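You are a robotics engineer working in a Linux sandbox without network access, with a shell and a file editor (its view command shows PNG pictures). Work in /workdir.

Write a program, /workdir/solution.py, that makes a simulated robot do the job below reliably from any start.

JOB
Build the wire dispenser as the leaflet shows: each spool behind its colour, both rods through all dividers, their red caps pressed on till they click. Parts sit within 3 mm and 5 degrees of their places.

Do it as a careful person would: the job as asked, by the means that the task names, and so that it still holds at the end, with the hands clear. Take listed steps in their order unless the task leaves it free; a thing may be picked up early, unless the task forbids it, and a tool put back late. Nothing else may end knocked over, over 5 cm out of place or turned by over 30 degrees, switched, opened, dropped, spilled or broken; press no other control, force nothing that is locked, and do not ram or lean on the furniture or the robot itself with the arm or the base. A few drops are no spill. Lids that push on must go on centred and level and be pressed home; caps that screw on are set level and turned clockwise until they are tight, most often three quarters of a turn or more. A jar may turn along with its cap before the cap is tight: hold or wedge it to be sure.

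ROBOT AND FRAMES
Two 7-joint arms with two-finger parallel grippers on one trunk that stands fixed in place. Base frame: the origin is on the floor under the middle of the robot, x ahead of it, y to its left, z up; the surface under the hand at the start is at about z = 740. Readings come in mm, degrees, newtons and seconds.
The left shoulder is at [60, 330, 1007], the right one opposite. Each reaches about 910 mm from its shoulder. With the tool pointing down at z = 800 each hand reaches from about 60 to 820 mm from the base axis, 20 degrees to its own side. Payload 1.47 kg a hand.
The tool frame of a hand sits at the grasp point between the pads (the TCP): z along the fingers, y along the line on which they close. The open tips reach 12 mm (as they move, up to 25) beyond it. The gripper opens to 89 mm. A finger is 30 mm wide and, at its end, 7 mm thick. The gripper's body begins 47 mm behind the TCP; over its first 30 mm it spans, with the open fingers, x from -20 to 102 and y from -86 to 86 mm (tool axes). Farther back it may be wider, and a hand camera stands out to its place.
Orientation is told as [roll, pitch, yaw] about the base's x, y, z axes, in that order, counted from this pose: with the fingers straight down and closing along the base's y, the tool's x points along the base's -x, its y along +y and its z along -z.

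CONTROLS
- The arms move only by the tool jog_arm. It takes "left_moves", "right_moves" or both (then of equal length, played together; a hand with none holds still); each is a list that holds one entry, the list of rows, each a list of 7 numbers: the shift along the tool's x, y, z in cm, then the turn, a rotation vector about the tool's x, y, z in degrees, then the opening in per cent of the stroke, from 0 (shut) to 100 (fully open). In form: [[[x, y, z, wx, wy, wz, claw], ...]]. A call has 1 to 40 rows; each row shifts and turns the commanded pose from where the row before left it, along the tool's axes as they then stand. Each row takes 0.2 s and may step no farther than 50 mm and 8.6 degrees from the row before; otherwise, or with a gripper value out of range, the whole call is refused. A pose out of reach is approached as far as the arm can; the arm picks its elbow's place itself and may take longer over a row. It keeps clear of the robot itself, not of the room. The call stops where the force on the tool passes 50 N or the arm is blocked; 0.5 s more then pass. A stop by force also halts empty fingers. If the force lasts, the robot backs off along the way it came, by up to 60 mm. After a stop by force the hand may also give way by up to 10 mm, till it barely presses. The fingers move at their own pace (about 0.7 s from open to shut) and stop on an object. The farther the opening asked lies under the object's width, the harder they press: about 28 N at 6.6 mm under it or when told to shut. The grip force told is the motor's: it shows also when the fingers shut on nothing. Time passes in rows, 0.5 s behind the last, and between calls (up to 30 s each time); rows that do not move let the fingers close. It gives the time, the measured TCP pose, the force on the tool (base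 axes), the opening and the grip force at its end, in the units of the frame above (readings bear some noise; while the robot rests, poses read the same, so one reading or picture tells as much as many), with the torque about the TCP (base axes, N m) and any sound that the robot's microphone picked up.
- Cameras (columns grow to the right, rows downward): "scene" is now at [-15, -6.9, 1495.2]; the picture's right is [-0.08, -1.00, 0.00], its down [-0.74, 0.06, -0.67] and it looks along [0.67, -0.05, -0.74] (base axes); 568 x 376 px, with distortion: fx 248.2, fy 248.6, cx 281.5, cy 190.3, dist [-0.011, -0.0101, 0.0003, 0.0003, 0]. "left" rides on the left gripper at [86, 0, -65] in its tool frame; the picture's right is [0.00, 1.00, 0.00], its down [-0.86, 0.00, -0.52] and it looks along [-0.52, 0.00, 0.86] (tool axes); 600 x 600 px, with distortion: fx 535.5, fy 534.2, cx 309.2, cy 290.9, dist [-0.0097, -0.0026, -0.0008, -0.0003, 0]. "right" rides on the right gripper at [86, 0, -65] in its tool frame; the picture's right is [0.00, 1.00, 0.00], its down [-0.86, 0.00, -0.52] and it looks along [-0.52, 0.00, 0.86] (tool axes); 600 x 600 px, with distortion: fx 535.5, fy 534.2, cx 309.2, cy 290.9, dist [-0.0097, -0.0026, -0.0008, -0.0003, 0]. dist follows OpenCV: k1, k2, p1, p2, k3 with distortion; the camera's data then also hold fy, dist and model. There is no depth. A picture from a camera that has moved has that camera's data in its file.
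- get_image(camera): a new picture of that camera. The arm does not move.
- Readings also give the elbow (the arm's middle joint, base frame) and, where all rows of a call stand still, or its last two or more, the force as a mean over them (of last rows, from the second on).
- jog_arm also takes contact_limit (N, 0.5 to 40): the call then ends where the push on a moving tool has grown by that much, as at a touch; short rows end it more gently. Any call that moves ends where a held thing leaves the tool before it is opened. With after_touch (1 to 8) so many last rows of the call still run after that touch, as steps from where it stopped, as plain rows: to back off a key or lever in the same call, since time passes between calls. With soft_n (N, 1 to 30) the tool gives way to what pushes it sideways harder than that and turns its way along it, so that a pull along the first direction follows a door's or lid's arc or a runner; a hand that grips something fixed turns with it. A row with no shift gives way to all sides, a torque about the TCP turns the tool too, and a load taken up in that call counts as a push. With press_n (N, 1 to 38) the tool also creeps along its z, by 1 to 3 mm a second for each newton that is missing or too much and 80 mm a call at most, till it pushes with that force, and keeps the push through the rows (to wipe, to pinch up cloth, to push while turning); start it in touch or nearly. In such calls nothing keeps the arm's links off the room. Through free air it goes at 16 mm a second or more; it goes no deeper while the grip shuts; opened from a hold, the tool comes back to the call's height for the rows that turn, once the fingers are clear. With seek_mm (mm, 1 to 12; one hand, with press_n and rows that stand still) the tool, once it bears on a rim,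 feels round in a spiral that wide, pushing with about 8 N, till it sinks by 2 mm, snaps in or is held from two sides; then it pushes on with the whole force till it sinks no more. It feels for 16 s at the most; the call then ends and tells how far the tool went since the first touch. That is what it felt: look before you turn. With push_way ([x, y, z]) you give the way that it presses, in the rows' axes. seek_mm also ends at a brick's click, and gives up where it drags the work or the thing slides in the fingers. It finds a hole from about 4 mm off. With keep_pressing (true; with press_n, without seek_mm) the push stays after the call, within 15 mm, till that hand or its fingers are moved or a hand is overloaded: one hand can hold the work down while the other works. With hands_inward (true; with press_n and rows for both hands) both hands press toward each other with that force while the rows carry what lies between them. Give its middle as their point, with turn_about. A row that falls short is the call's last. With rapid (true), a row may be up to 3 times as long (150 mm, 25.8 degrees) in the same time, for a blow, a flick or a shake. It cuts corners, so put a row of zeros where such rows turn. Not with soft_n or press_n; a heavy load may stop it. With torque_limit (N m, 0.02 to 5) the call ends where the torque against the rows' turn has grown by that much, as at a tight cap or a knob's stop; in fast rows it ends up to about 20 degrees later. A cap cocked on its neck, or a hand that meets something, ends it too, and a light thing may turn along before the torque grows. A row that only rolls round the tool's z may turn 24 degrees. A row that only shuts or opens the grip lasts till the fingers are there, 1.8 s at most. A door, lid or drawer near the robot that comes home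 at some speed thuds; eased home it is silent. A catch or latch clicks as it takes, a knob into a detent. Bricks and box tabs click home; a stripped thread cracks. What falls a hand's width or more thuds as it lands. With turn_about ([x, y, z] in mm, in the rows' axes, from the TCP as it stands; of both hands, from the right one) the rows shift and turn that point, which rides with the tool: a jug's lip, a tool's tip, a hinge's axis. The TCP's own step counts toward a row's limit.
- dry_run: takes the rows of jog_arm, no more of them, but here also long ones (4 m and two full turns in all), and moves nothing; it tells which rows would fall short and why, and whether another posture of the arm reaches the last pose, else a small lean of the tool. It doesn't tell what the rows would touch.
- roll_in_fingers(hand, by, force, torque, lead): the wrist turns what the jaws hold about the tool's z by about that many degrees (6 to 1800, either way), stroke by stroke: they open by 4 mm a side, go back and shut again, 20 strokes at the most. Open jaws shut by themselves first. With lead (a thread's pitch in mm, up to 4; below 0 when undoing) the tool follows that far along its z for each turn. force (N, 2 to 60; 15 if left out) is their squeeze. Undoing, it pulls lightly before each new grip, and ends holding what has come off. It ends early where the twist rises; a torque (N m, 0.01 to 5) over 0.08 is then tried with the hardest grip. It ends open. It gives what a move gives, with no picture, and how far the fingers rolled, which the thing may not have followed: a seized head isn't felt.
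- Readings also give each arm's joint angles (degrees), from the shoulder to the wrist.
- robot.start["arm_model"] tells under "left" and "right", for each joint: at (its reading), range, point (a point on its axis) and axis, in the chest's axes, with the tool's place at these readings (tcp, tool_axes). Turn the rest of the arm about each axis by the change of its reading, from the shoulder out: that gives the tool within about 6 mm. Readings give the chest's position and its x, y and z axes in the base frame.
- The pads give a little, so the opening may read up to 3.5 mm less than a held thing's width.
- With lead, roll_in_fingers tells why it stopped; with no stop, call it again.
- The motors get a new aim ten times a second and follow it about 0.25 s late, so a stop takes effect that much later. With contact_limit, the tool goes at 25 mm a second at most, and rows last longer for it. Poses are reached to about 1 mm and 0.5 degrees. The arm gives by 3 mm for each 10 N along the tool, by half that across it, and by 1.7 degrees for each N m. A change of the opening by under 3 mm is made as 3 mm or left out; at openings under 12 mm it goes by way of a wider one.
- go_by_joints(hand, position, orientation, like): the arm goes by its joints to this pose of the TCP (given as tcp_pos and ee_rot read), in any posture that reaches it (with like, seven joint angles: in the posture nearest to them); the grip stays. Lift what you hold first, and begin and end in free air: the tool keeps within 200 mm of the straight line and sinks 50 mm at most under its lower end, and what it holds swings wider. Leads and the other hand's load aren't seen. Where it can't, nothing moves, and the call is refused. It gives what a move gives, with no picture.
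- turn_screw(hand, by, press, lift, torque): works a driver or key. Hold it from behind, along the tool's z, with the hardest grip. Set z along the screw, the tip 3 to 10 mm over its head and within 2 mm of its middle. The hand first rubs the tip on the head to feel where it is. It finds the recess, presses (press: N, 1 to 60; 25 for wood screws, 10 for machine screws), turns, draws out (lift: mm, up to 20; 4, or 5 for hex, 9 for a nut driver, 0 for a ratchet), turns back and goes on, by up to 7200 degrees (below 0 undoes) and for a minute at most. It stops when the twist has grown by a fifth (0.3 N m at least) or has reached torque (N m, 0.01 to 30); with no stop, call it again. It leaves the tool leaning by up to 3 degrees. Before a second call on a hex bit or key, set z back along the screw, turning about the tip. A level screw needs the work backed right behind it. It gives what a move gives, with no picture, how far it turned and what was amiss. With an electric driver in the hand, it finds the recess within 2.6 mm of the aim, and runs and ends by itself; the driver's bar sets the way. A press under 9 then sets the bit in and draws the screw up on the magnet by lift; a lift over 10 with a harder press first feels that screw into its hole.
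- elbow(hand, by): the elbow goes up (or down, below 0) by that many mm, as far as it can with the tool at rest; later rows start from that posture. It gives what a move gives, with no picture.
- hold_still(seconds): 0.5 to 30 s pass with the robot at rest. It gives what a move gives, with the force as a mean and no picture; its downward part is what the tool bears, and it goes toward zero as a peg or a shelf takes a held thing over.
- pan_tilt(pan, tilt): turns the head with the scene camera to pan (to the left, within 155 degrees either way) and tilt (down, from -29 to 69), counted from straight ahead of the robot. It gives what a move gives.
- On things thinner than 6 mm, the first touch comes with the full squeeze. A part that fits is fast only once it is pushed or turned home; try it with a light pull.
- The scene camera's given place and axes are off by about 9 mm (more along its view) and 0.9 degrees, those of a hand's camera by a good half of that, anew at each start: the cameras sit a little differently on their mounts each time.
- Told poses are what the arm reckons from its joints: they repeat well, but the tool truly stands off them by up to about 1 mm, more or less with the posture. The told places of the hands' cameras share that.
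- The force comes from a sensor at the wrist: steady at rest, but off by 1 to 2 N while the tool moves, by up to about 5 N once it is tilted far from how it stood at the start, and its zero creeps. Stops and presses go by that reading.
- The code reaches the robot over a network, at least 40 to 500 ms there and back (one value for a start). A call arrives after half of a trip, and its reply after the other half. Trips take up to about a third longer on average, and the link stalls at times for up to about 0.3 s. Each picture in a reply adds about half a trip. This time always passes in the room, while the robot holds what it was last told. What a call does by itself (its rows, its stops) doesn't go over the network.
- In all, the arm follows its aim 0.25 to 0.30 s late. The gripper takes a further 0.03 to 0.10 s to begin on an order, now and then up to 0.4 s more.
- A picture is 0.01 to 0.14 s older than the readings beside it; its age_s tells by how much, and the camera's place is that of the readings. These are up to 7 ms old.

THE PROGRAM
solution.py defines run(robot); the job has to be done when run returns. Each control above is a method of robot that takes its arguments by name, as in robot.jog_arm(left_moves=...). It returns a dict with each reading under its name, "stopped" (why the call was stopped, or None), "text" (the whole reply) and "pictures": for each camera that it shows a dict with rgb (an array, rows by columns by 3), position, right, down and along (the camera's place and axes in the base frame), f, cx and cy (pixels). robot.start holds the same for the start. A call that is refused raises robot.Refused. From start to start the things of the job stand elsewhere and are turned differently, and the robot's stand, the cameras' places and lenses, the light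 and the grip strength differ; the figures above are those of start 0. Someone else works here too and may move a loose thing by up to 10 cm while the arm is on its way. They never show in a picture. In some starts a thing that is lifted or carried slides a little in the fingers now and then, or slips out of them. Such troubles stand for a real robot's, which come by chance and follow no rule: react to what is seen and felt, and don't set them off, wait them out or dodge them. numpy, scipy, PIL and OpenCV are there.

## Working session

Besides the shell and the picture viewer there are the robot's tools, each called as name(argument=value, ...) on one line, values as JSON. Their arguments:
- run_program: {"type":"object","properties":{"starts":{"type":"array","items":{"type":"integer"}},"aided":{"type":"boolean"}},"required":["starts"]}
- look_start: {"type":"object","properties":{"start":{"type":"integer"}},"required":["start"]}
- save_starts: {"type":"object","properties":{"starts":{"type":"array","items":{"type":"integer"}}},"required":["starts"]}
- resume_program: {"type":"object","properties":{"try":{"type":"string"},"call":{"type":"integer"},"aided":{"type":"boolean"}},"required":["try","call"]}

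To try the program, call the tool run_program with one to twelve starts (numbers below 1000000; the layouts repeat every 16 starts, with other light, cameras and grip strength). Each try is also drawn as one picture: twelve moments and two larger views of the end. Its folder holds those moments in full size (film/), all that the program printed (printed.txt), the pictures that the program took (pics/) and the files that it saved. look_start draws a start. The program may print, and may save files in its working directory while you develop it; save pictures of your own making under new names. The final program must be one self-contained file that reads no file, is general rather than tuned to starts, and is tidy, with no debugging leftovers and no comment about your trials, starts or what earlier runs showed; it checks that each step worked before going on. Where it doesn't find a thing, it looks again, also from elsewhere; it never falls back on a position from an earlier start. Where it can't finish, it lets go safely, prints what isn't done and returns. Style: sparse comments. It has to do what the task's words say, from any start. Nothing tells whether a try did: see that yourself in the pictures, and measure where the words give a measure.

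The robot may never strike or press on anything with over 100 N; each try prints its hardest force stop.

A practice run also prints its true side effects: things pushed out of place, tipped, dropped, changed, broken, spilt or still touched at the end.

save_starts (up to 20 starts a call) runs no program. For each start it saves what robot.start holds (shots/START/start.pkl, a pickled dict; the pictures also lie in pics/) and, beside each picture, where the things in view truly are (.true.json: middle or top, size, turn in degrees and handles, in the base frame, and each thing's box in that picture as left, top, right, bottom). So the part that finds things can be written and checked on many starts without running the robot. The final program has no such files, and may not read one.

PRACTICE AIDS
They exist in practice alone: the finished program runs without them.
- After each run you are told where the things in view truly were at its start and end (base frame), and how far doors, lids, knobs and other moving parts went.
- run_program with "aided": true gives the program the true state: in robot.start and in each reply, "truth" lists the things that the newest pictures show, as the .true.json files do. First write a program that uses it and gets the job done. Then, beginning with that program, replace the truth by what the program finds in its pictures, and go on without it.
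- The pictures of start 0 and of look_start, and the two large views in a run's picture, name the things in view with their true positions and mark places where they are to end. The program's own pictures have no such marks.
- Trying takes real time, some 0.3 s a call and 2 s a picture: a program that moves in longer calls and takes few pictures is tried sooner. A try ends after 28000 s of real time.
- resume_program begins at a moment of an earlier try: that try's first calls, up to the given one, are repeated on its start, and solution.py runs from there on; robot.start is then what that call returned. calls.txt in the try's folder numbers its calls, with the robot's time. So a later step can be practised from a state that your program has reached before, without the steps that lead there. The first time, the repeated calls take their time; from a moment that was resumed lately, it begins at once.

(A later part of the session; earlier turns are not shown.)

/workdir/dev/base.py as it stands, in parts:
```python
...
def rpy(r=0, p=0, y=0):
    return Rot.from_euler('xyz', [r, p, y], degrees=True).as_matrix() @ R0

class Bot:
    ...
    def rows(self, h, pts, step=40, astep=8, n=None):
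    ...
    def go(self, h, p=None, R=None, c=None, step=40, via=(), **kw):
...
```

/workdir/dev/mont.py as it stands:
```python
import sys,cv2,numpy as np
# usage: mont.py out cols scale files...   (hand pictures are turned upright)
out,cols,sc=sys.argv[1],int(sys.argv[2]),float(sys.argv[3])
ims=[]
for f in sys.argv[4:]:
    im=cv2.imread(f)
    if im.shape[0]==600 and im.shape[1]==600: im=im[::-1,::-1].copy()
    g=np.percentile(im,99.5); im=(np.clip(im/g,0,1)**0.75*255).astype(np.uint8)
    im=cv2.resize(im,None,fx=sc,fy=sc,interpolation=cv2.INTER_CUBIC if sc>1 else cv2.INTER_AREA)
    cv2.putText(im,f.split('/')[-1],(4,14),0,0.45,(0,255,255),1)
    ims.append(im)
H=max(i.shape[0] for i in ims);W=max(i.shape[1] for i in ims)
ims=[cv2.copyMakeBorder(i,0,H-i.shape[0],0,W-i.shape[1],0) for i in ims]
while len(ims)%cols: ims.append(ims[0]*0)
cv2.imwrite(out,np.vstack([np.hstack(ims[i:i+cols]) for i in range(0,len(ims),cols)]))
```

```bash
cd /workdir; P=runs/004_start0/pics; cut -c1-200 runs/004_start0/printed.txt | grep -n "go" | cut -c1-110 | head -22; python3 dev/mont.py pics/m1.png 3 0.9 $P/003_right.png $P/038_right.png $P/040_right.png $P/044_right.png $P/080_left.png $P/084_left.png $P/096_left.png $P/100_right.png $P/103_right.png; ls runs/004_start0/film; python3 -c "
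import pickle
S=pickle.load(open('runs/004_start0/e2.pkl','rb'))
for i in (8,11,12,19,20,21,22,23,25): print(i,S[i][2]['left_elbow'],S[i][2]['left_joint angles'],S[i][2]['right_elbow'],S[i][2]['right_joint angles'])
print(S[25][2]['text'])
"
```

```text
1:left go [ 450  250 1000] -> [449.4, 250.5, 1000.0] [0.0, 0.0, 0.0] F [-0.5, 0.0, 0.2] T [0.0, -0.08, 0.0] op
2:right go [ 690 -190  950] -> [690.8, -190.4, 950.3] [-0.2, -44.9, 0.1] F [1.3, -0.8, -0.2] T [0.1, 0.1, 0.09
4:right go [ 560 -300  920] -> [559.2, -300.1, 919.4] [0.2, 0.0, -0.2] F [0.3, 0.1, 0.0] T [-0.04, 0.04, 0.0] 
5:right go [560 -70 900] -> [559.8, -70.0, 899.6] [-0.1, 0.0, -0.1] F [0.3, 0.3, -0.4] T [-0.03, 0.04, 0.0] op
7:right go [600 -70 860] -> [599.7, -70.4, 858.5] [-0.1, 15.3, 0.1] F [-0.1, 0.8, -0.2] T [-0.12, -0.01, 0.03]
9:right go [ 570 -130  870] -> [570.0, -129.4, 870.7] [-0.1, -0.1, 45.1] F [0.1, 0.3, -0.1] T [-0.05, 0.01, 0.
11:right go [590 -80 890] -> [576.8, -113.7, 876.8] [0.2, -0.2, 59.9] F [0.3, 0.1, 0.0] T [-0.03, 0.04, 0.0] o
13:right go [570 -10 870] -> [569.4, -9.7, 869.1] [-0.4, 0.0, -30.1] F [0.4, -0.1, 0.4] T [0.01, 0.05, 0.0] op
15:right go [560 -70 860] -> [560.5, -70.6, 860.5] [25.0, 0.1, 0.0] F [0.9, 0.1, 0.2] T [-0.02, 0.12, 0.07] op
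17:right go [560 -70 860] -> [560.3, -70.2, 859.6] [-24.9, -0.2, -0.1] F [-0.1, 0.3, -0.3] T [-0.05, -0.02, 0.
19:right go [570 -70 830] -> [569.4, -69.2, 831.2] [0.1, -19.9, -0.3] F [0.7, -1.1, -0.1] T [0.14, 0.09, 0.04]
21:right go [ 600 -245  830] -> [599.7, -245.5, 830.2] [-0.2, -0.1, 0.0] F [-0.2, 0.1, 0.2] T [-0.01, -0.03, 0
22:right go [ 530 -245  810] -> [529.7, -244.5, 810.2] [0.2, 0.1, 0.0] F [-0.2, 0.4, 0.0] T [-0.07, -0.02, 0.0
24:right go [ 530 -440  810] -> [531.1, -440.7, 810.2] [0.3, 0.0, 0.0] F [0.3, 0.1, -0.4] T [-0.02, 0.03, 0.0]
26:right go [ 560 -440  900] -> [559.5, -438.8, 901.0] [-0.5, 0.0, 0.1] F [-0.1, 0.0, 0.0] T [-0.01, -0.02, 0.
27:right go [ 700 -460  830] -> [600.5, -443.7, 878.8] [-0.3, 0.2, 26.4] F [0.1, 0.2, -0.3] T [-0.03, 0.01, 0.
29:right go [ 450 -400  950] -> [600.1, -445.5, 885.5] [-0.4, 0.2, 26.3] F [0.3, 0.1, 0.2] T [-0.02, 0.04, -0.
30:left go [560 -70 900] -> [560.4, -70.4, 900.0] [0.1, 0.1, 0.0] F [0.1, -0.2, -0.3] T [0.04, 0.02, -0.01] op
32:left go [600 -70 860] -> [595.7, -69.6, 865.7] [-0.1, 13.0, 0.1] F [-0.2, -0.2, 0.5] T [0.04, -0.04, -0.01]
34:left go [ 570 -130  870] -> [568.9, -129.7, 870.1] [0.1, 0.0, -45.1] F [0.1, -0.3, 0.2] T [0.04, 0.02, 0.0]
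36:left go [590 -80 890] -> [577.0, -112.2, 877.5] [0.0, -0.1, -61.1] F [0.1, 0.1, -0.2] T [-0.02, 0.03, 0.0] 
38:left go [570 -10 870] -> [568.8, -10.0, 870.0] [0.0, -0.2, 30.1] F [-0.2, -0.4, -0.1] T [0.07, -0.02, -0.01
00_0s.png
01_12s.png
02_17s.png
03_29s.png
04_40s.png
05_51s.png
06_57s.png
07_70s.png
08_84s.png
09_96s.png
10_102s.png
11_112s.png
8 [41.1, 357.8, 1303.0] [29.8, -15.7, -16.5, 127.0, -4.7, 68.1, -164.3] [323.0, -463.0, 1046.0] [143.0, -82.9, -86.7, 114.4, -101.6, 85.8, -101.5]
11 [41.1, 357.8, 1303.0] [29.8, -15.7, -16.5, 127.0, -4.7, 68.1, -164.3] [220.1, -581.1, 1009.0] [112.9, -93.0, -70.3, 98.7, -90.3, 110.1, -175.4]
12 [225.2, 185.9, 1209.0] [42.2, 37.3, -5.1, 75.8, 3.3, 67.1, -143.1] [218.2, -582.0, 1018.1] [112.6, -91.3, -70.7, 98.4, -88.9, 109.5, -175.4]
19 [355.1, 335.1, 1048.0] [-11.3, 82.1, 90.6, 93.3, -101.4, 87.2, -97.4] [218.2, -582.0, 1018.1] [112.5, -91.2, -70.8, 98.3, -88.8, 109.4, -175.5]
20 [352.0, 341.0, 1062.1] [-12.5, 79.5, 91.9, 57.2, -82.0, 97.3, -44.6] [218.2, -582.0, 1018.1] [112.5, -91.2, -70.8, 98.3, -88.8, 109.4, -175.5]
21 [320.2, 186.8, 1030.0] [21.3, 78.7, 48.1, 19.2, -67.8, 102.4, -56.4] [218.2, -582.0, 1018.1] [112.5, -91.2, -70.8, 98.3, -88.7, 109.3, -175.5]
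22 [293.9, 373.1, 1185.9] [-21.3, 47.3, 59.1, 107.7, -61.8, 78.2, -24.1] [218.2, -582.0, 1018.1] [112.5, -91.1, -70.9, 98.4, -88.7, 109.3, -175.5]
23 [257.1, 509.1, 1140.2] [-53.3, 65.4, 102.8, 121.5, -66.7, 70.9, -132.8] [307.1, -491.9, 1042.1] [137.1, -86.3, -71.6, 113.7, -79.2, 105.0, -107.2]
25 [257.1, 509.1, 1140.2] [-53.3, 65.4, 102.8, 121.5, -66.7, 70.9, -132.7] [324.0, -463.1, 971.0] [144.2, -102.1, -61.1, 113.2, -90.5, 121.2, -175.5]
time_s: 105.2
left_tcp_pos: [500.2, 78.5, 944.9]
left_ee_rot: [-9.4, -14.1, -22.7]
left_ft_force: [-0.3, 0.3, 0.0]
left_torque: [-0.04, -0.03, 0.0]
left_opening: 88.8
left_grip_force: 0.0
left_joint angles: [-53.3, 65.4, 102.8, 121.5, -66.7, 70.9, -132.7]
left_elbow: [257.1, 509.1, 1140.2]
right_tcp_pos: [499.3, -129.9, 900.0]
right_ee_rot: [-0.1, 0.1, 69.6]
right_ft_force: [0.0, 0.6, -0.4]
right_torque: [-0.1, 0.0, 0.01]
right_opening: 51.9
right_grip_force: 0.0
right_joint angles: [144.2, -102.1, -61.1, 113.2, -90.5, 121.2, -175.5]
right_elbow: [324.0, -463.1, 971.0]
right hand out of reach, approached as far as the arm can: row 10 (row 10: joint 7 at its end (1 is at the shoulder); short by 0.0 mm and 6.0 degrees)
right joints allow a turn about the tool's z of: [350.0, 0.0]
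the left forearm leant on something, up to 11 N
chest position: [0.1, -0.4, 1006.9]
chest axes: [[1.0, 0.0, 0.0], [0.0, 1.0, 0.0003], [0.0, -0.0003, 1.0]]
head pan, tilt: [-4.6, 48.1]
stops so far: 1
```

View /workdir/pics/m1.png

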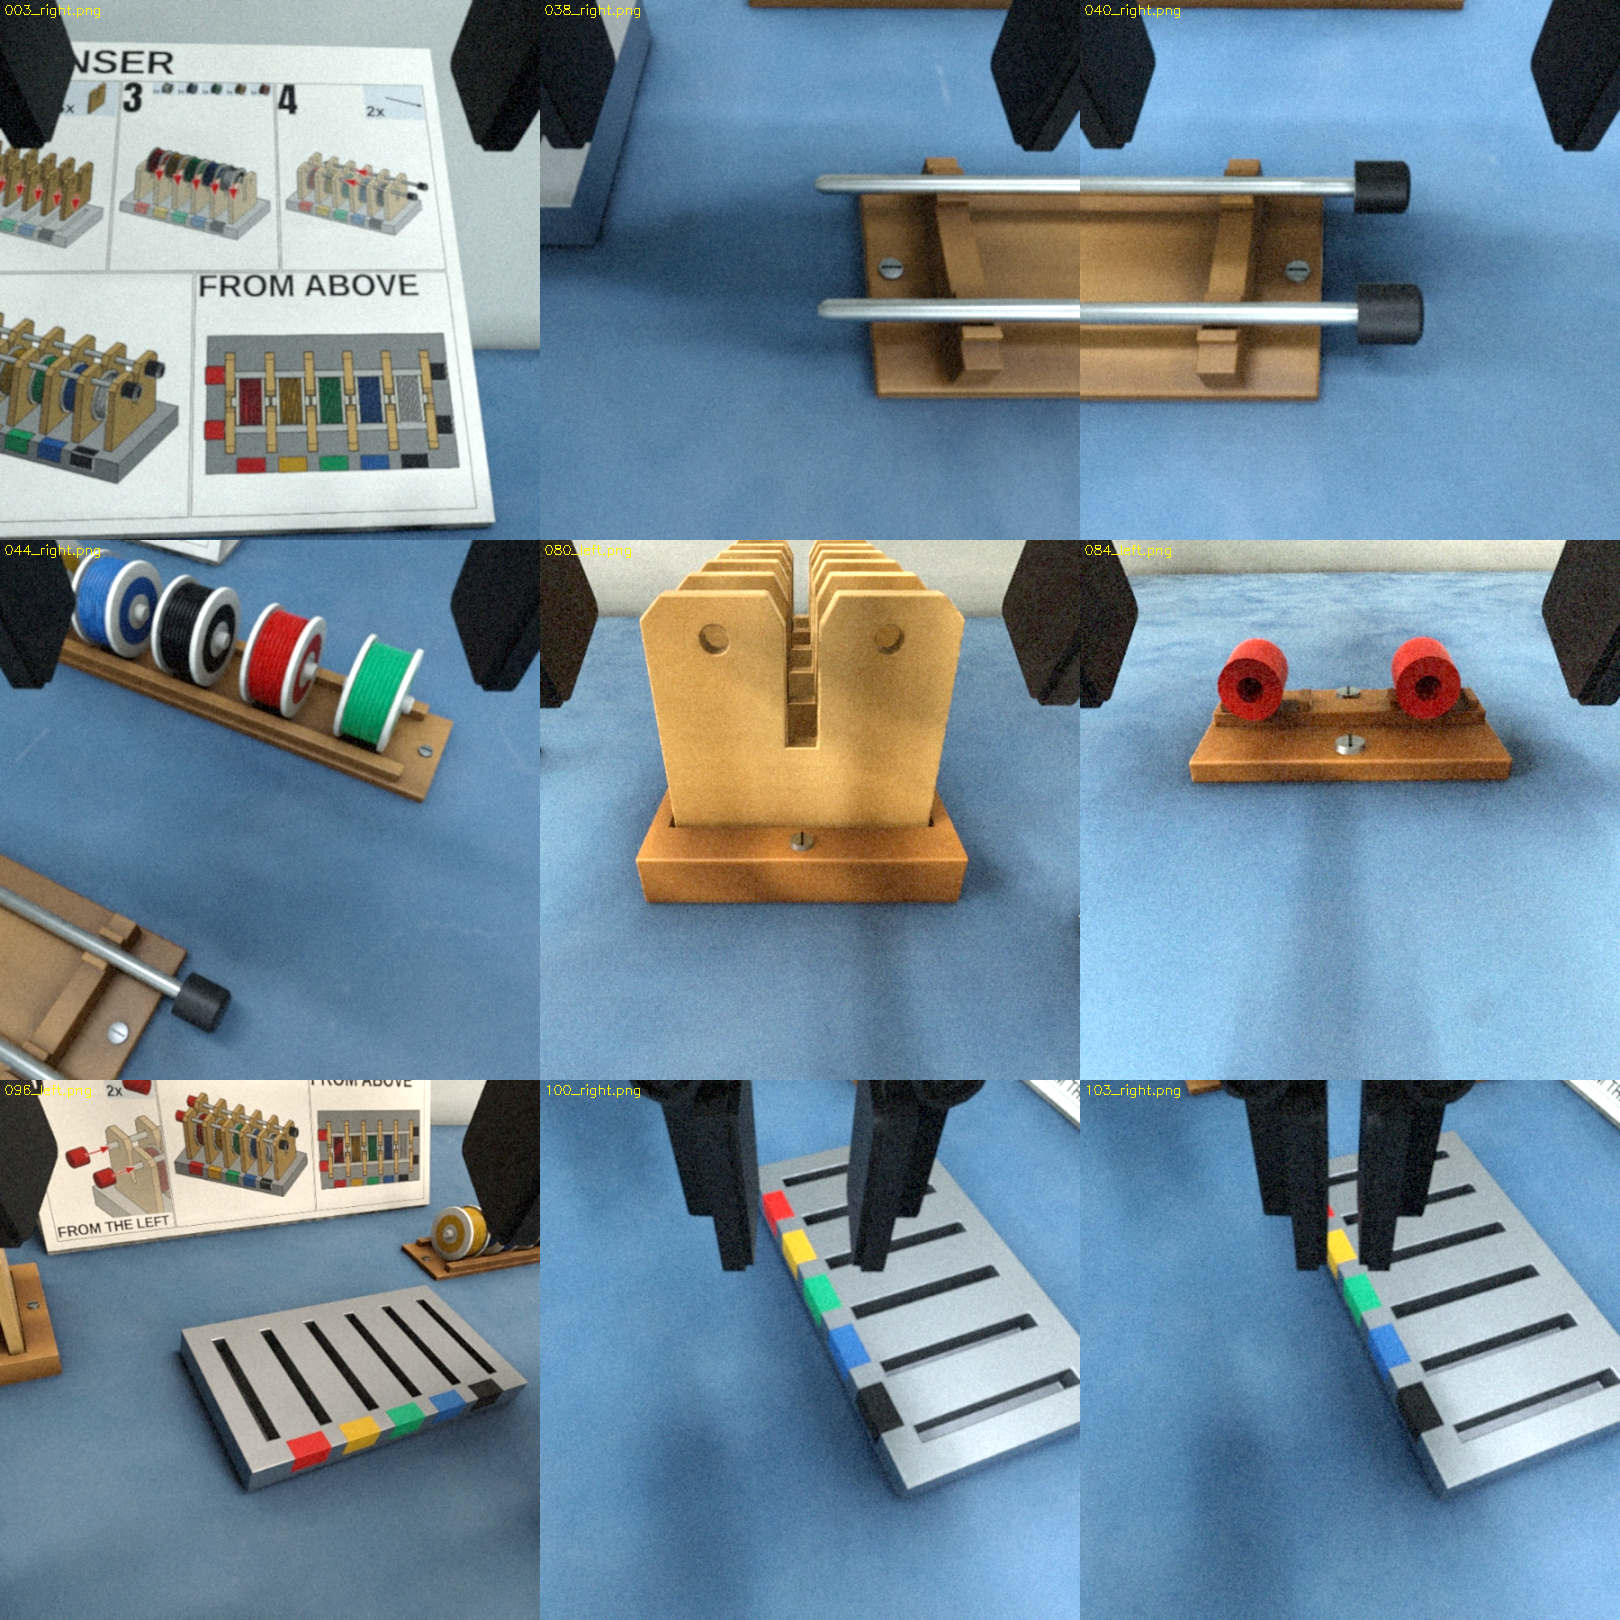

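View /workdir/runs/004_start0/film.png

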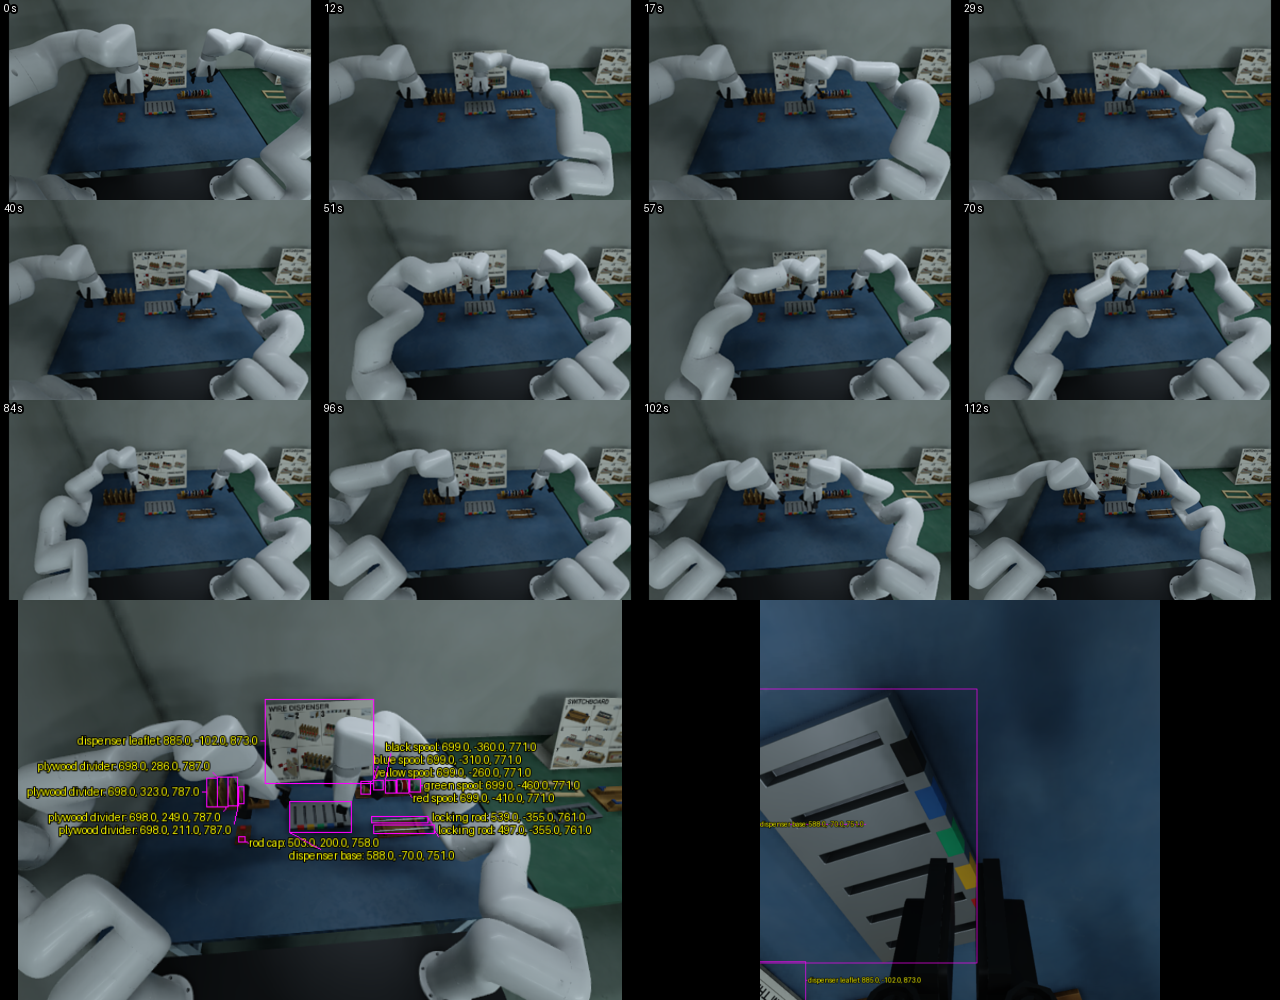

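```bash
cd /workdir; cat > dev/vis.py <<'EOF'
import numpy as np, cv2, pickle
from scipy.spatial.transform import Rotation as Rot
from scipy.optimize import least_squares
from scipy.ndimage import map_coordinates

class View:
    def __init__(s, pic, mount=None):
        s.rgb = pic['rgb']; s.pic = pic
        A = np.array([pic['right'], pic['down'], pic['along']], float).T
        u, _, vt = np.linalg.svd(A); s.R0 = u @ vt
        s.p0 = np.array(pic['position'], float)
        s.f = np.array([pic['f'], pic.get('fy', pic['f'])]); s.c = np.array([pic['cx'], pic['cy']]); s.d = np.array(pic.get('dist', [0]*5), float)
        s.img = cv2.GaussianBlur(s.rgb.astype(np.float32), (0, 0), 0.8)
        s.set(np.zeros(6) if mount is None else mount)
    def set(s, m):
        s.p = s.p0 + s.R0 @ m[:3]; s.R = s.R0 @ Rot.from_rotvec(np.radians(m[3:6])).as_matrix()
        s.k = m[6:10] if len(m) > 6 else np.zeros(4)
    def proj(s, P):
        q = (np.asarray(P, float) - s.p) @ s.R
        x, y = q[..., 0] / q[..., 2], q[..., 1] / q[..., 2]
        r2 = x*x + y*y; k1, k2, p1, p2, k3 = s.d
        g = 1 + r2*(k1 + r2*(k2 + r2*k3))
        return np.stack([x*g + 2*p1*x*y + p2*(r2+2*x*x), y*g + p1*(r2+2*y*y) + 2*p2*x*y], -1) * (s.f + s.k[:2]) + s.c + s.k[2:]
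    def ray(s, uv):
        uv = np.asarray(uv, float)
        K = np.array([[s.f[0]+s.k[0], 0, s.c[0]+s.k[2]], [0, s.f[1]+s.k[1], s.c[1]+s.k[3]], [0, 0, 1]])
        n = cv2.undistortPoints(uv.reshape(-1, 1, 2), K, s.d).reshape(uv.shape)
        return np.concatenate([n, np.ones(n.shape[:-1] + (1,))], -1) @ s.R.T
    def plane(s, uv, val, ax=2):
        r = s.ray(uv); t = (val - s.p[ax]) / r[..., ax]
        return s.p + r * t[..., None]
    def ortho(s, o, u, v, nu, nv, res=0.25):
        a, b = np.meshgrid(np.arange(nu[0], nu[1], res), np.arange(nv[0], nv[1], res))
        P = np.array(o, float) + a[..., None]*np.array(u) + b[..., None]*np.array(v)
        uv = s.proj(P).astype(np.float32)
        return cv2.remap(s.rgb, uv[..., 0], uv[..., 1], cv2.INTER_CUBIC)

def bright(im):
    g = np.percentile(im, 99.5); return (np.clip(im/g, 0, 1)**0.75*255).astype(np.uint8)
def grid(im, nu, nv, res, step=10):
    im = bright(im).copy()
    for a in range(int(np.ceil(nu[0]/step))*step, nu[1], step):
        x = int(round((a-nu[0])/res)); im[::4, x] = (0,255,255); cv2.putText(im, str(a), (x+2, 10), 0, 0.33, (255,255,0))
    for a in range(int(np.ceil(nv[0]/step))*step, nv[1], step):
        y = int(round((a-nv[0])/res)); im[y, ::4] = (0,255,255); cv2.putText(im, str(a), (2, y-2), 0, 0.33, (255,255,0))
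    return im
def save(f, im): cv2.imwrite(f, im[..., ::-1])
EOF
cat > dev/t1.py <<'EOF'
from vis import *
S = pickle.load(open('../runs/004_start0/e2.pkl','rb'))
v = View(S[12][3])
nu,nv=(-120,120),(-70,70)
save('../pics/m1.png', grid(v.ortho([588,-70,762],[0,-1,0],[-1,0,0],nu,nv,0.2),nu,nv,0.2))
for i in (1,2,3,12,13): print(S[i][2][S[i][1]+'_tcp_pos'],S[i][2][S[i][1]+'_ee_rot'],S[i][3]['position'],S[i][3]['along'])
EOF
cd dev; python3 t1.py
```

```text
[559.7, -69.8, 900.1] [0.1, -0.2, 0.1] [473.1 -70.3 964.3] [ 0.52    0.002  -0.8542]
[599.8, -70.6, 859.4] [-0.1, 15.0, 0.0] [533.2 -70.7 944.2] [ 2.769e-01 -4.000e-04 -9.609e-01]
[569.7, -129.5, 870.2] [0.0, 0.1, 44.9] [ 508.6 -190.3  934.8] [ 0.3656  0.3644 -0.8565]
[560.1, -70.2, 899.5] [0.0, 0.0, 0.0] [473.5 -70.  964.3] [ 0.5168  0.001  -0.8561]
[595.5, -69.6, 865.3] [0.0, 13.1, 0.1] [525.5 -69.6 947.9] [ 3.095e-01  5.000e-04 -9.509e-01]
```

View /workdir/pics/m1.png

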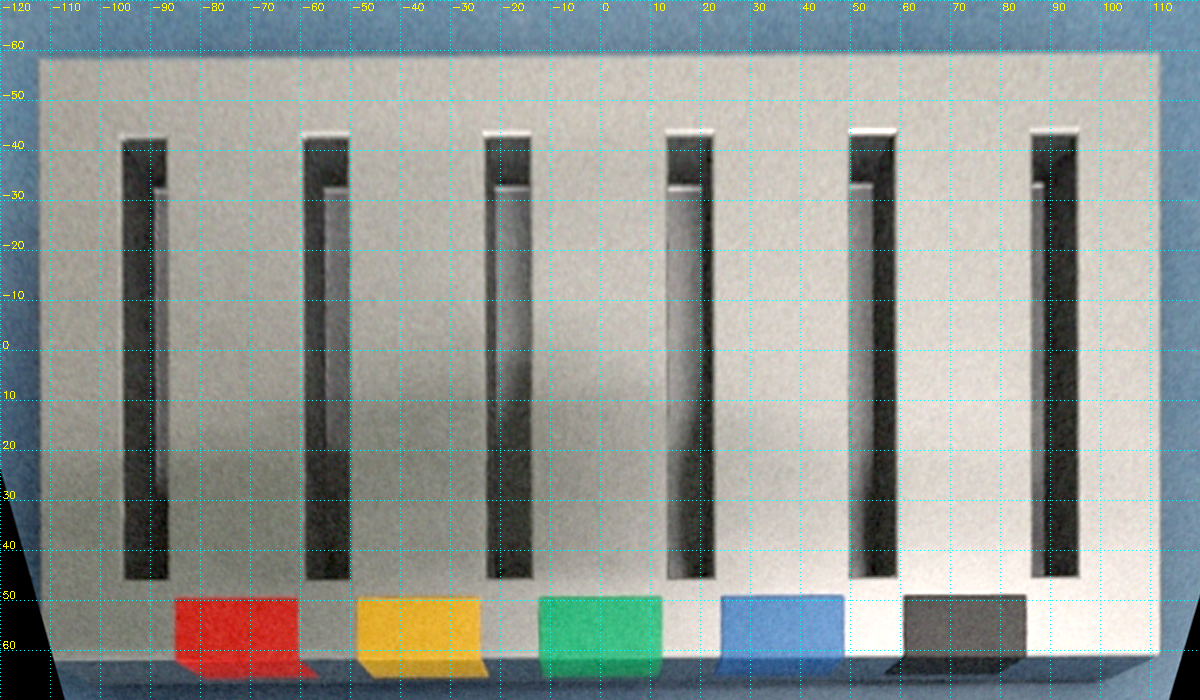

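```bash
cd /workdir; cat >> dev/vis.py <<'EOF'

def edges(v, P, T, reach, pol=None, w=None):
    """strongest step across each model point; returns found uv, normal, strength"""
    uv = v.proj(P); t = v.proj(P + T*0.5) - uv
    t /= np.linalg.norm(t, axis=1)[:, None]; n = np.stack([-t[:, 1], t[:, 0]], 1)
    s = np.arange(-reach-1, reach+1.01, 0.5)
    prof = 0
    for a in (-2, -1, 0, 1, 2):
        q = uv[:, None] + s[None, :, None]*n[:, None] + a*t[:, None]
        prof = prof + cv2.remap(v.img, q[..., 0].astype(np.float32), q[..., 1].astype(np.float32), cv2.INTER_LINEAR, borderMode=cv2.BORDER_REPLICATE)/5
    g = prof[:, 2:] - prof[:, :-2]; s = s[1:-1]
    g = np.linalg.norm(g, axis=2)
    i = np.argmax(g[:, 1:-1], 1) + 1; r = np.arange(len(P))
    a, b, c = g[r, i-1], g[r, i], g[r, i+1]
    off = s[i] + 0.25*(a-c)/np.minimum(a-2*b+c, -1e-6)
    H, W = v.img.shape[:2]
    ok = (b >= a) & (b >= c) & (uv[:, 0] > reach+3) & (uv[:, 0] < W-reach-4) & (uv[:, 1] > reach+3) & (uv[:, 1] < H-reach-4) & (b > 3)
    return uv + off[:, None]*n, n, ok
def seg(a, b, n, m=0.08):
    a, b = np.array(a, float), np.array(b, float)
    t = np.linspace(m, 1-m, n)[:, None]
    return a + (b-a)*t, np.tile((b-a)/np.linalg.norm(b-a), (n, 1))
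def cat(L): return np.vstack([x[0] for x in L]), np.vstack([x[1] for x in L])
def fingers(uv): return (uv[:,1]>405)&((uv[:,0]<115)|(uv[:,0]>505))
EOF
cat > dev/t2.py <<'EOF'
from vis import *
np.set_printoptions(precision=3, suppress=True, linewidth=150)
S = pickle.load(open('../runs/004_start0/e2.pkl','rb'))
def model(b, g):
    L, W, pitch, sw, sl = g
    s = [seg((-W/2,-L/2,0),(-W/2,L/2,0),30), seg((W/2,-L/2,0),(W/2,L/2,0),30), seg((-W/2,L/2,0),(W/2,L/2,0),20), seg((-W/2,-L/2,0),(W/2,-L/2,0),20)]
    for i in range(6):
        y = (i-2.5)*pitch
        s += [seg((-sl/2,y-sw/2,0),(sl/2,y-sw/2,0),12), seg((-sl/2,y+sw/2,0),(sl/2,y+sw/2,0),12), seg((-sl/2,y-sw/2,0),(-sl/2,y+sw/2,0),2,.3), seg((sl/2,y-sw/2,0),(sl/2,y+sw/2,0),2,.3)]
    P, T = cat(s); R = Rot.from_rotvec(np.radians(b[3:6])).as_matrix()
    return P@R.T + b[:3], T@R.T
out={}
for cam, ids in (('left', range(12,20)), ('right', range(1,9))):
  for intr in (0,1):
    V = [View(S[i][3]) for i in ids]
    x = np.r_[np.zeros(10), 588,-70,762,0,0,0, 216,116,35,9,85.3]
    if cam=='left': x[2]=6
    for it, reach in enumerate([12,9,6,4,3,2,2]):
        P, T = model(x[10:16], x[16:]); obs = []
        for v in V:
            v.set(x[:10]); q, n, ok = edges(v, P, T, reach); ok &= ~fingers(q); obs.append((q, n, ok))
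        def res(x, split=False):
            P, T = model(x[10:16], x[16:]); r = []
            for v, (q, n, ok) in zip(V, obs):
                v.set(x[:10]); r.append(((v.proj(P)-q)*n).sum(1)[ok])
            if split: return r
            return np.concatenate(r + [x[:3]/50, x[3:6]/5, x[6:10]*(0.01 if intr and it>2 else 100), (x[16:]-[216,116,35,9,85.3])*(100 if it<3 else 0.01)])
        x = least_squares(res, x, loss='cauchy', f_scale=max(0.5,reach/4)).x
    print(cam, 'mount', x[:10], '\n  base', x[10:16], 'geom', x[16:], '\n  res', np.array([np.median(abs(r)) for r in res(x, True)]))
    out[cam,intr]=x
pickle.dump(out,open('cal0.pkl','wb'))
EOF
cd dev; time python3 t2.py
```

```text
left mount [ 0.38   1.483 10.066  0.311 -0.114  0.32   0.    -0.    -0.    -0.   ] 
  base [587.372 -69.91  761.665  -0.024   0.15   -0.081] geom [214.778 115.627  34.881   8.982  84.952] 
  res [0.193 0.436 0.357 0.32  0.408 0.262 0.208 0.295]
left mount [ 0.338  1.528  9.796  0.354 -0.178  0.333  1.024 -0.141 -0.762 -0.358] 
  base [587.388 -69.904 761.659  -0.034   0.109  -0.09 ] geom [214.743 115.777  34.878   8.972  85.024] 
  res [0.177 0.427 0.34  0.263 0.358 0.253 0.166 0.268]
right mount [ 2.535 -4.45   2.11   0.01  -0.663  0.195 -0.     0.    -0.    -0.   ] 
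  base [587.651 -68.828 761.938   0.215  -0.015  -0.284] geom [215.056 115.826  34.921   8.662  84.801] 
  res [0.199 0.411 0.348 0.389 0.255 0.291 0.254 0.341]
right mount [ 2.562 -4.548  1.967  0.178 -0.67   0.19   0.458  0.746  0.005 -1.905] 
  base [587.652 -68.828 761.911   0.2     0.024  -0.284] geom [215.082 115.846  34.921   8.666  84.806] 
  res [0.199 0.424 0.348 0.34  0.219 0.275 0.263 0.313]
real	0m7.440s
user	0m13.727s
sys	0m0.223s
```

```bash
cd /workdir; cat > dev/t3.py <<'EOF'
from vis import *
import json
S = pickle.load(open('../runs/004_start0/e2.pkl','rb')); C=pickle.load(open('cal0.pkl','rb'))
M={c:C[c,0][:6] for c in ('left','right')}
def V(i): return View(S[i][3], M[S[i][1]])
def F(f):
    d=json.load(open(f+'.json')); d['rgb']=cv2.imread(f+'.png')[...,::-1].copy(); return View(d,M['left' if 'left' in f else 'right'])
r=0.15
nu,nv=(-50,50),(-10,80)
a=grid(V(21).ortho([698,133.3,828],[1,0,0],[0,0,-1],nu,nv,r),nu,nv,r,5)
nu=(-35,35);
b=grid(V(22).ortho([525,191.5,790],[1,0,0],[0,0,-1],nu,nv,r),nu,nv,r,5)
top=np.hstack([a,b])
nu,nv=(-30,30),(-35,35)
c=grid(F('../runs/003_start0/pics/034_right').ortho([699,-260,771],[0,-1,0],[-0.8,0,-0.6],nu,nv,r),nu,nv,r,5)
nu,nv=(-30,25),(-35,35)
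d=grid(V(9).ortho([518,-250,761],[0,-1,0],[-1,0,0],nu,nv,r),nu,nv,r,5)
e=grid(V(10).ortho([518,-445,761],[0,-1,0],[-1,0,0],nu,nv,r),nu,nv,r,5)
bot=np.hstack([c,d,e]); W=min(bot.shape[1],top.shape[1])
save('../pics/m1.png', np.vstack([top[:,:W],bot[:,:W]]))
EOF
cd dev; python3 t3.py
```

```text
(no output)
```

View /workdir/pics/m1.png

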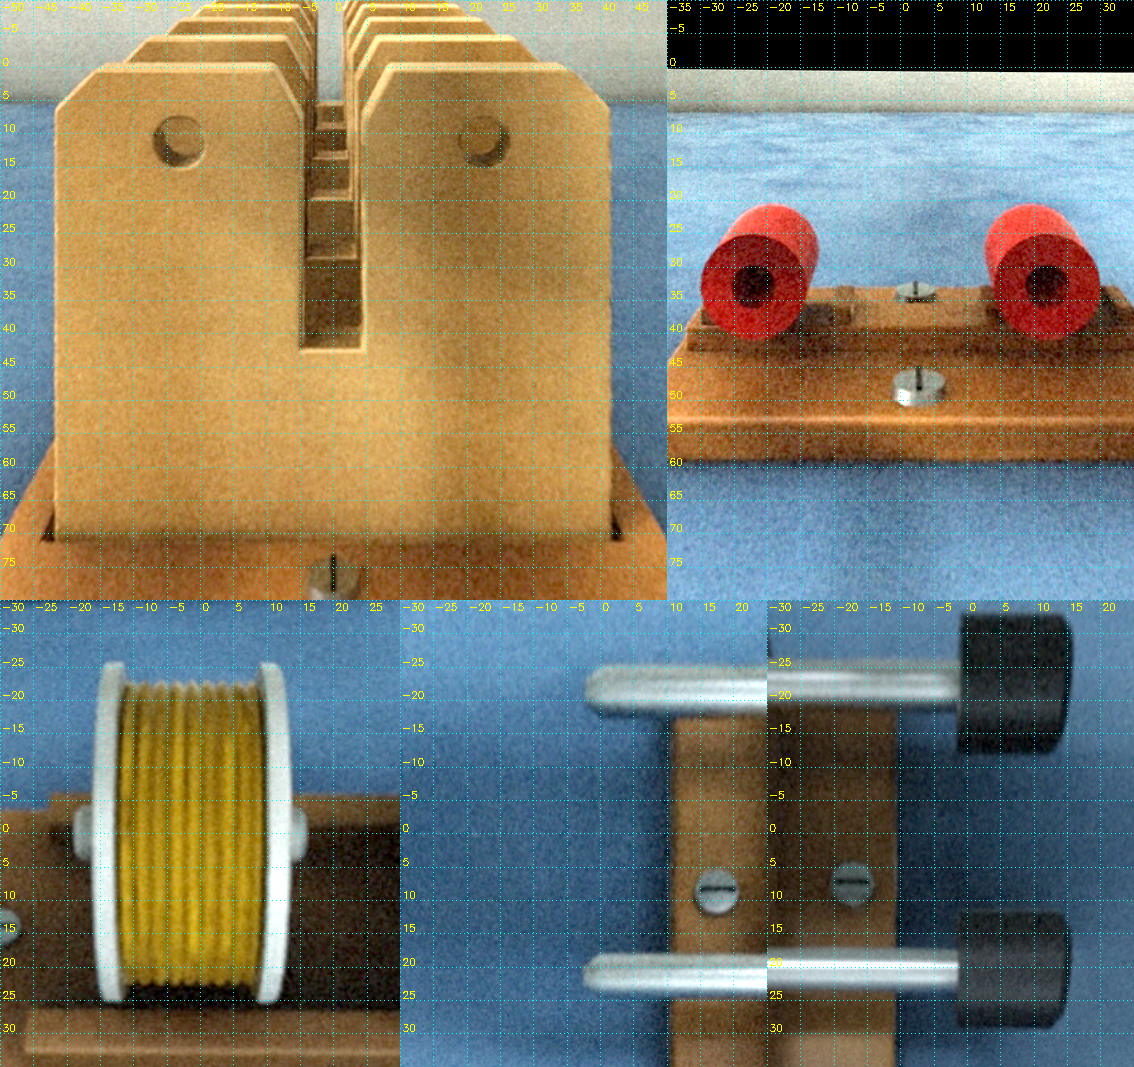

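```bash
cd /workdir; cat > dev/e3.py <<'EOF'
import pickle
def run(robot):
    b = Bot(robot)
    S = []
    def look(c, tag):
        L = b.look(c); S.append((tag, c, b.last, L['pictures'][c])); print(len(S)-1, tag, c)
    def st(h, tag=''):
        L = b.last; print('  ', tag, L[h+'_tcp_pos'], L[h+'_ee_rot'], L[h+'_elbow'], L[h+'_joint angles'], L[h+'_ft_force'], L['time_s'])
    def raw(h, rows, **kw):
        b.last = robot.jog_arm(**{h+'_moves': [rows]}, **kw); st(h, str(rows[0][:6]))
    b.go('left', [698, 137, 900], rpy(), 25); st('left')
    for i in range(2): b.last = robot.hold_still(seconds=0.5); st('left', 'hold')
    raw('left', [[0,0,0,0,0,0,25]])
    for i in range(4): raw('left', [[0,0.02,0,0,0,0,25]])
    for i in range(4): raw('left', [[0,-0.02,0,0,0,0,25]])
    for i in range(3): raw('left', [[0.03,0,0,0,0,0.1,25]])
    for i in range(3): raw('left', [[0,0,0.5,0,0,0,25]])
    for i in range(3): b.go('left', [698, 137, 880], rpy(), 25)
    look('left', 'above')
    b.go('left', [698, 137, 832], rpy(), 25); b.go('left', [698, 137, 832], rpy(), 25); look('left', 'around')
    b.go('left', None, None, 0); look('left', 'gripped')
    b.go('left', [698, 137, 870], rpy(), 0, step=10); print(b.last['text'])
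    b.last = robot.hold_still(seconds=1); st('left', 'hold')
    b.go('left', [588, 17.5, 890], rpy(), 0); st('left'); look('left', 'over base')
    b.go('right', [450, -300, 950], rpy()); st('right')
    print(robot.dry_run(right_moves=[[[0,0,0,0,0,270,100]]])['text'])
    b.go('right', None, rpy(0,0,-270), via=[(None, rpy(0,0,-90), None), (None, rpy(0,0,-180), None)]); st('right')
    b.go('right', [588, -140, 860], rpy(0,-20,90)); st('right'); look('right', 'held')
    b.go('left', [588, 17.5, 853], rpy(), 0); b.go('left', [588, 17.5, 853], rpy(), 0);  st('left'); look('left', 'over base'); look('right', 'held')
    b.go('left', [588, 17.5, 832], rpy(), 0, step=2, contact_limit=5);  print(b.last['text']); look('left', 'in'); look('right', 'in')
    b.last = robot.elbow(hand='left', by=300); st('left', 'elbow')
    pickle.dump(S, open('e3.pkl', 'wb'))
EOF
cat dev/base.py dev/e3.py > solution.py
```

```text
(no output)
```

run_program(starts=[0])

```text
start 0: the program ran to its end; ended at 56 s after 44 calls; force stops 0; side effects: disp divider is still touched; picture: runs/005_start0/film.png
truly, at the start (base frame, mm): plywood divider middle [698.0, 323.0, 787.0], turned -90.0 degrees; plywood divider middle [698.0, 286.0, 787.0], turned -90.0 degrees; plywood divider middle [698.0, 249.0, 787.0], turned -90.0 degrees; plywood divider middle [698.0, 211.0, 787.0], turned -90.0 degrees; plywood divider middle [698.0, 174.0, 787.0], turned -90.0 degrees; plywood divider middle [698.0, 137.0, 787.0], turned -90.0 degrees; red spool middle [699.0, -410.0, 771.0], turned 180.0 degrees; yellow spool middle [699.0, -260.0, 771.0], turned -180.0 degrees; green spool middle [699.0, -460.0, 771.0], turned -180.0 degrees; blue spool middle [699.0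, -310.0, 771.0], turned -180.0 degrees; black spool middle [699.0, -360.0, 771.0], turned 180.0 degrees; locking rod middle [497.0, -355.0, 761.0], turned 0.0 degrees; locking rod middle [539.0, -355.0, 761.0], turned -180.0 degrees; rod cap middle [503.0, 200.0, 758.0], turned -173.0 degrees; rod cap middle [547.0, 200.0, 758.0], turned -173.0 degrees; dispenser base middle [588.0, -70.0, 751.0], turned -90.0 degrees
truly, at the end (base frame, mm): plywood divider middle [698.0, 323.0, 787.0], turned -90.0 degrees; plywood divider middle [698.0, 286.0, 787.0], turned -90.0 degrees; plywood divider middle [698.0, 249.0, 787.0], turned -90.0 degrees; plywood divider middle [698.0, 211.0, 787.0], turned -90.0 degrees; plywood divider middle [698.0, 174.0, 787.0], turned -90.0 degrees; plywood divider middle [588.0, 18.0, 789.0], turned -90.0 degrees; red spool middle [699.0, -410.0, 771.0], turned 180.0 degrees; yellow spool middle [699.0, -260.0, 771.0], turned -180.0 degrees; green spool middle [699.0, -460.0, 771.0], turned -180.0 degrees; blue spool middle [699.0, -310.0, 771.0], turned -180.0 degrees; black spool middle [699.0, -360.0, 771.0], turned 180.0 degrees; locking rod middle [497.0, -355.0, 761.0], turned 0.0 degrees; locking rod middle [539.0, -355.0, 761.0], turned -180.0 degrees; rod cap middle [503.0, 200.0, 758.0], turned -173.0 degrees; dispenser base middle [588.0, -70.0, 751.0], turned -90.0 degrees; dispenser leaflet middle [885.0, -102.0, 873.0], turned -88.0 degrees
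, 0.0] op 8.0 28.6 t 35.6 None
    [587.8, 18.4, 890.6] [0.0, 0.0, -0.2] [224.0, 219.0, 1229.0] [36.0, 31.7, -7.0, 86.4, 4.2, 62.2, -152.1] [0.0, 0.2, -0.3] 35.6
3 over base left
right go [ 450 -300  950] -> [449.8, -299.8, 950.2] [0.0, -0.3, 0.0] F [0.3, 0.1, 0.0] T [-0.01, 0.06, 0.0] op 88.8 0.1 t 37.6 None
    [449.8, -299.8, 950.2] [0.0, -0.3, 0.0] [98.0, -543.2, 1211.8] [87.3, -49.8, -67.0, 131.0, -46.0, 78.3, -137.8] [0.3, 0.1, 0.0] 37.6
every row is in reach
right go None -> [449.6, -300.3, 949.9] [0.3, 0.0, 89.8] F [0.0, 0.1, -0.3] T [-0.02, -0.01, 0.0] op 88.8 0.0 t 45.9 None
    [449.6, -300.3, 949.9] [0.3, 0.0, 89.8] [47.1, -378.3, 1300.0] [39.6, -16.5, -33.0, 134.0, -10.2, 60.7, 103.0] [0.0, 0.1, -0.3] 45.9
right go [ 588 -140  860] -> [588.5, -139.7, 859.9] [0.0, -19.9, 90.3] F [0.5, -0.2, 0.4] T [-0.01, 0.05, 0.02] op 88.8 0.1 t 48.0 None
    [588.5, -139.7, 859.9] [0.0, -19.9, 90.3] [202.8, -245.0, 1254.0] [39.5, 24.6, -29.1, 108.0, 40.3, 53.0, 77.1] [0.5, -0.2, 0.4] 48.0
4 held right
left go [588.   17.5 853. ] -> [589.0, 16.9, 855.9] [-0.2, -0.2, -0.3] F [-0.1, -0.1, -0.1] T [0.0, 0.01, 0.0] op 8.0 27.9 t 49.4 None
left go [588.   17.5 853. ] -> [587.4, 17.7, 850.5] [-0.1, 0.1, 0.2] F [-0.2, -0.1, -0.5] T [0.02, -0.01, 0.0] op 8.0 28.5 t 50.5 None
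    [587.4, 17.7, 850.5] [-0.1, 0.1, 0.2] [233.1, 214.1, 1220.1] [35.5, 34.3, -6.2, 89.1, 4.3, 56.9, -151.7] [-0.2, -0.1, -0.5] 50.5
5 over base left
6 held right
left go [588.   17.5 832. ] -> [588.3, 17.7, 833.4] [-0.1, 0.1, 0.2] F [0.0, -0.5, 1.0] T [0.01, 0.07, 0.01] op 8.0 27.9 t 54.1 None
time_s: 54.1
left_tcp_pos: [588.3, 17.7, 833.4]
left_ee_rot: [-0.1, 0.1, 0.2]
left_ft_force: [0.0, -0.5, 1.0]
left_torque: [0.01, 0.07, 0.01]
left_opening: 8.0
left_grip_force: 27.9
left_joint angles: [35.2, 35.8, -5.9, 89.6, 4.3, 54.9, -151.8]
left_elbow: [238.1, 211.0, 1213.9]
right_tcp_pos: [587.9, -138.9, 859.8]
right_ee_rot: [-0.1, -20.1, 90.3]
right_ft_force: [0.3, 0.2, 0.1]
right_torque: [-0.04, 0.03, 0.01]
right_opening: 88.8
right_grip_force: 0.2
right_joint angles: [39.5, 24.5, -28.9, 108.2, 40.4, 52.7, 77.0]
right_elbow: [202.0, -245.9, 1255.0]
left joints allow a turn about the tool's z of: [50.0, -360.0]
chest position: [0.0, -0.1, 1006.9]
chest axes: [[1.0, 0.0, 0.0001], [0.0, 1.0, 0.0], [-0.0001, 0.0, 1.0]]
head pan, tilt: [-4.6, 48.1]
7 in left
8 in right
   elbow [588.3, 17.7, 833.4] [-0.1, 0.1, 0.2] [238.1, 211.0, 1213.9] [35.2, 35.8, -5.8, 89.6, 4.3, 54.8, -151.8] [-0.7, -0.2, 2.3] 56.0
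```

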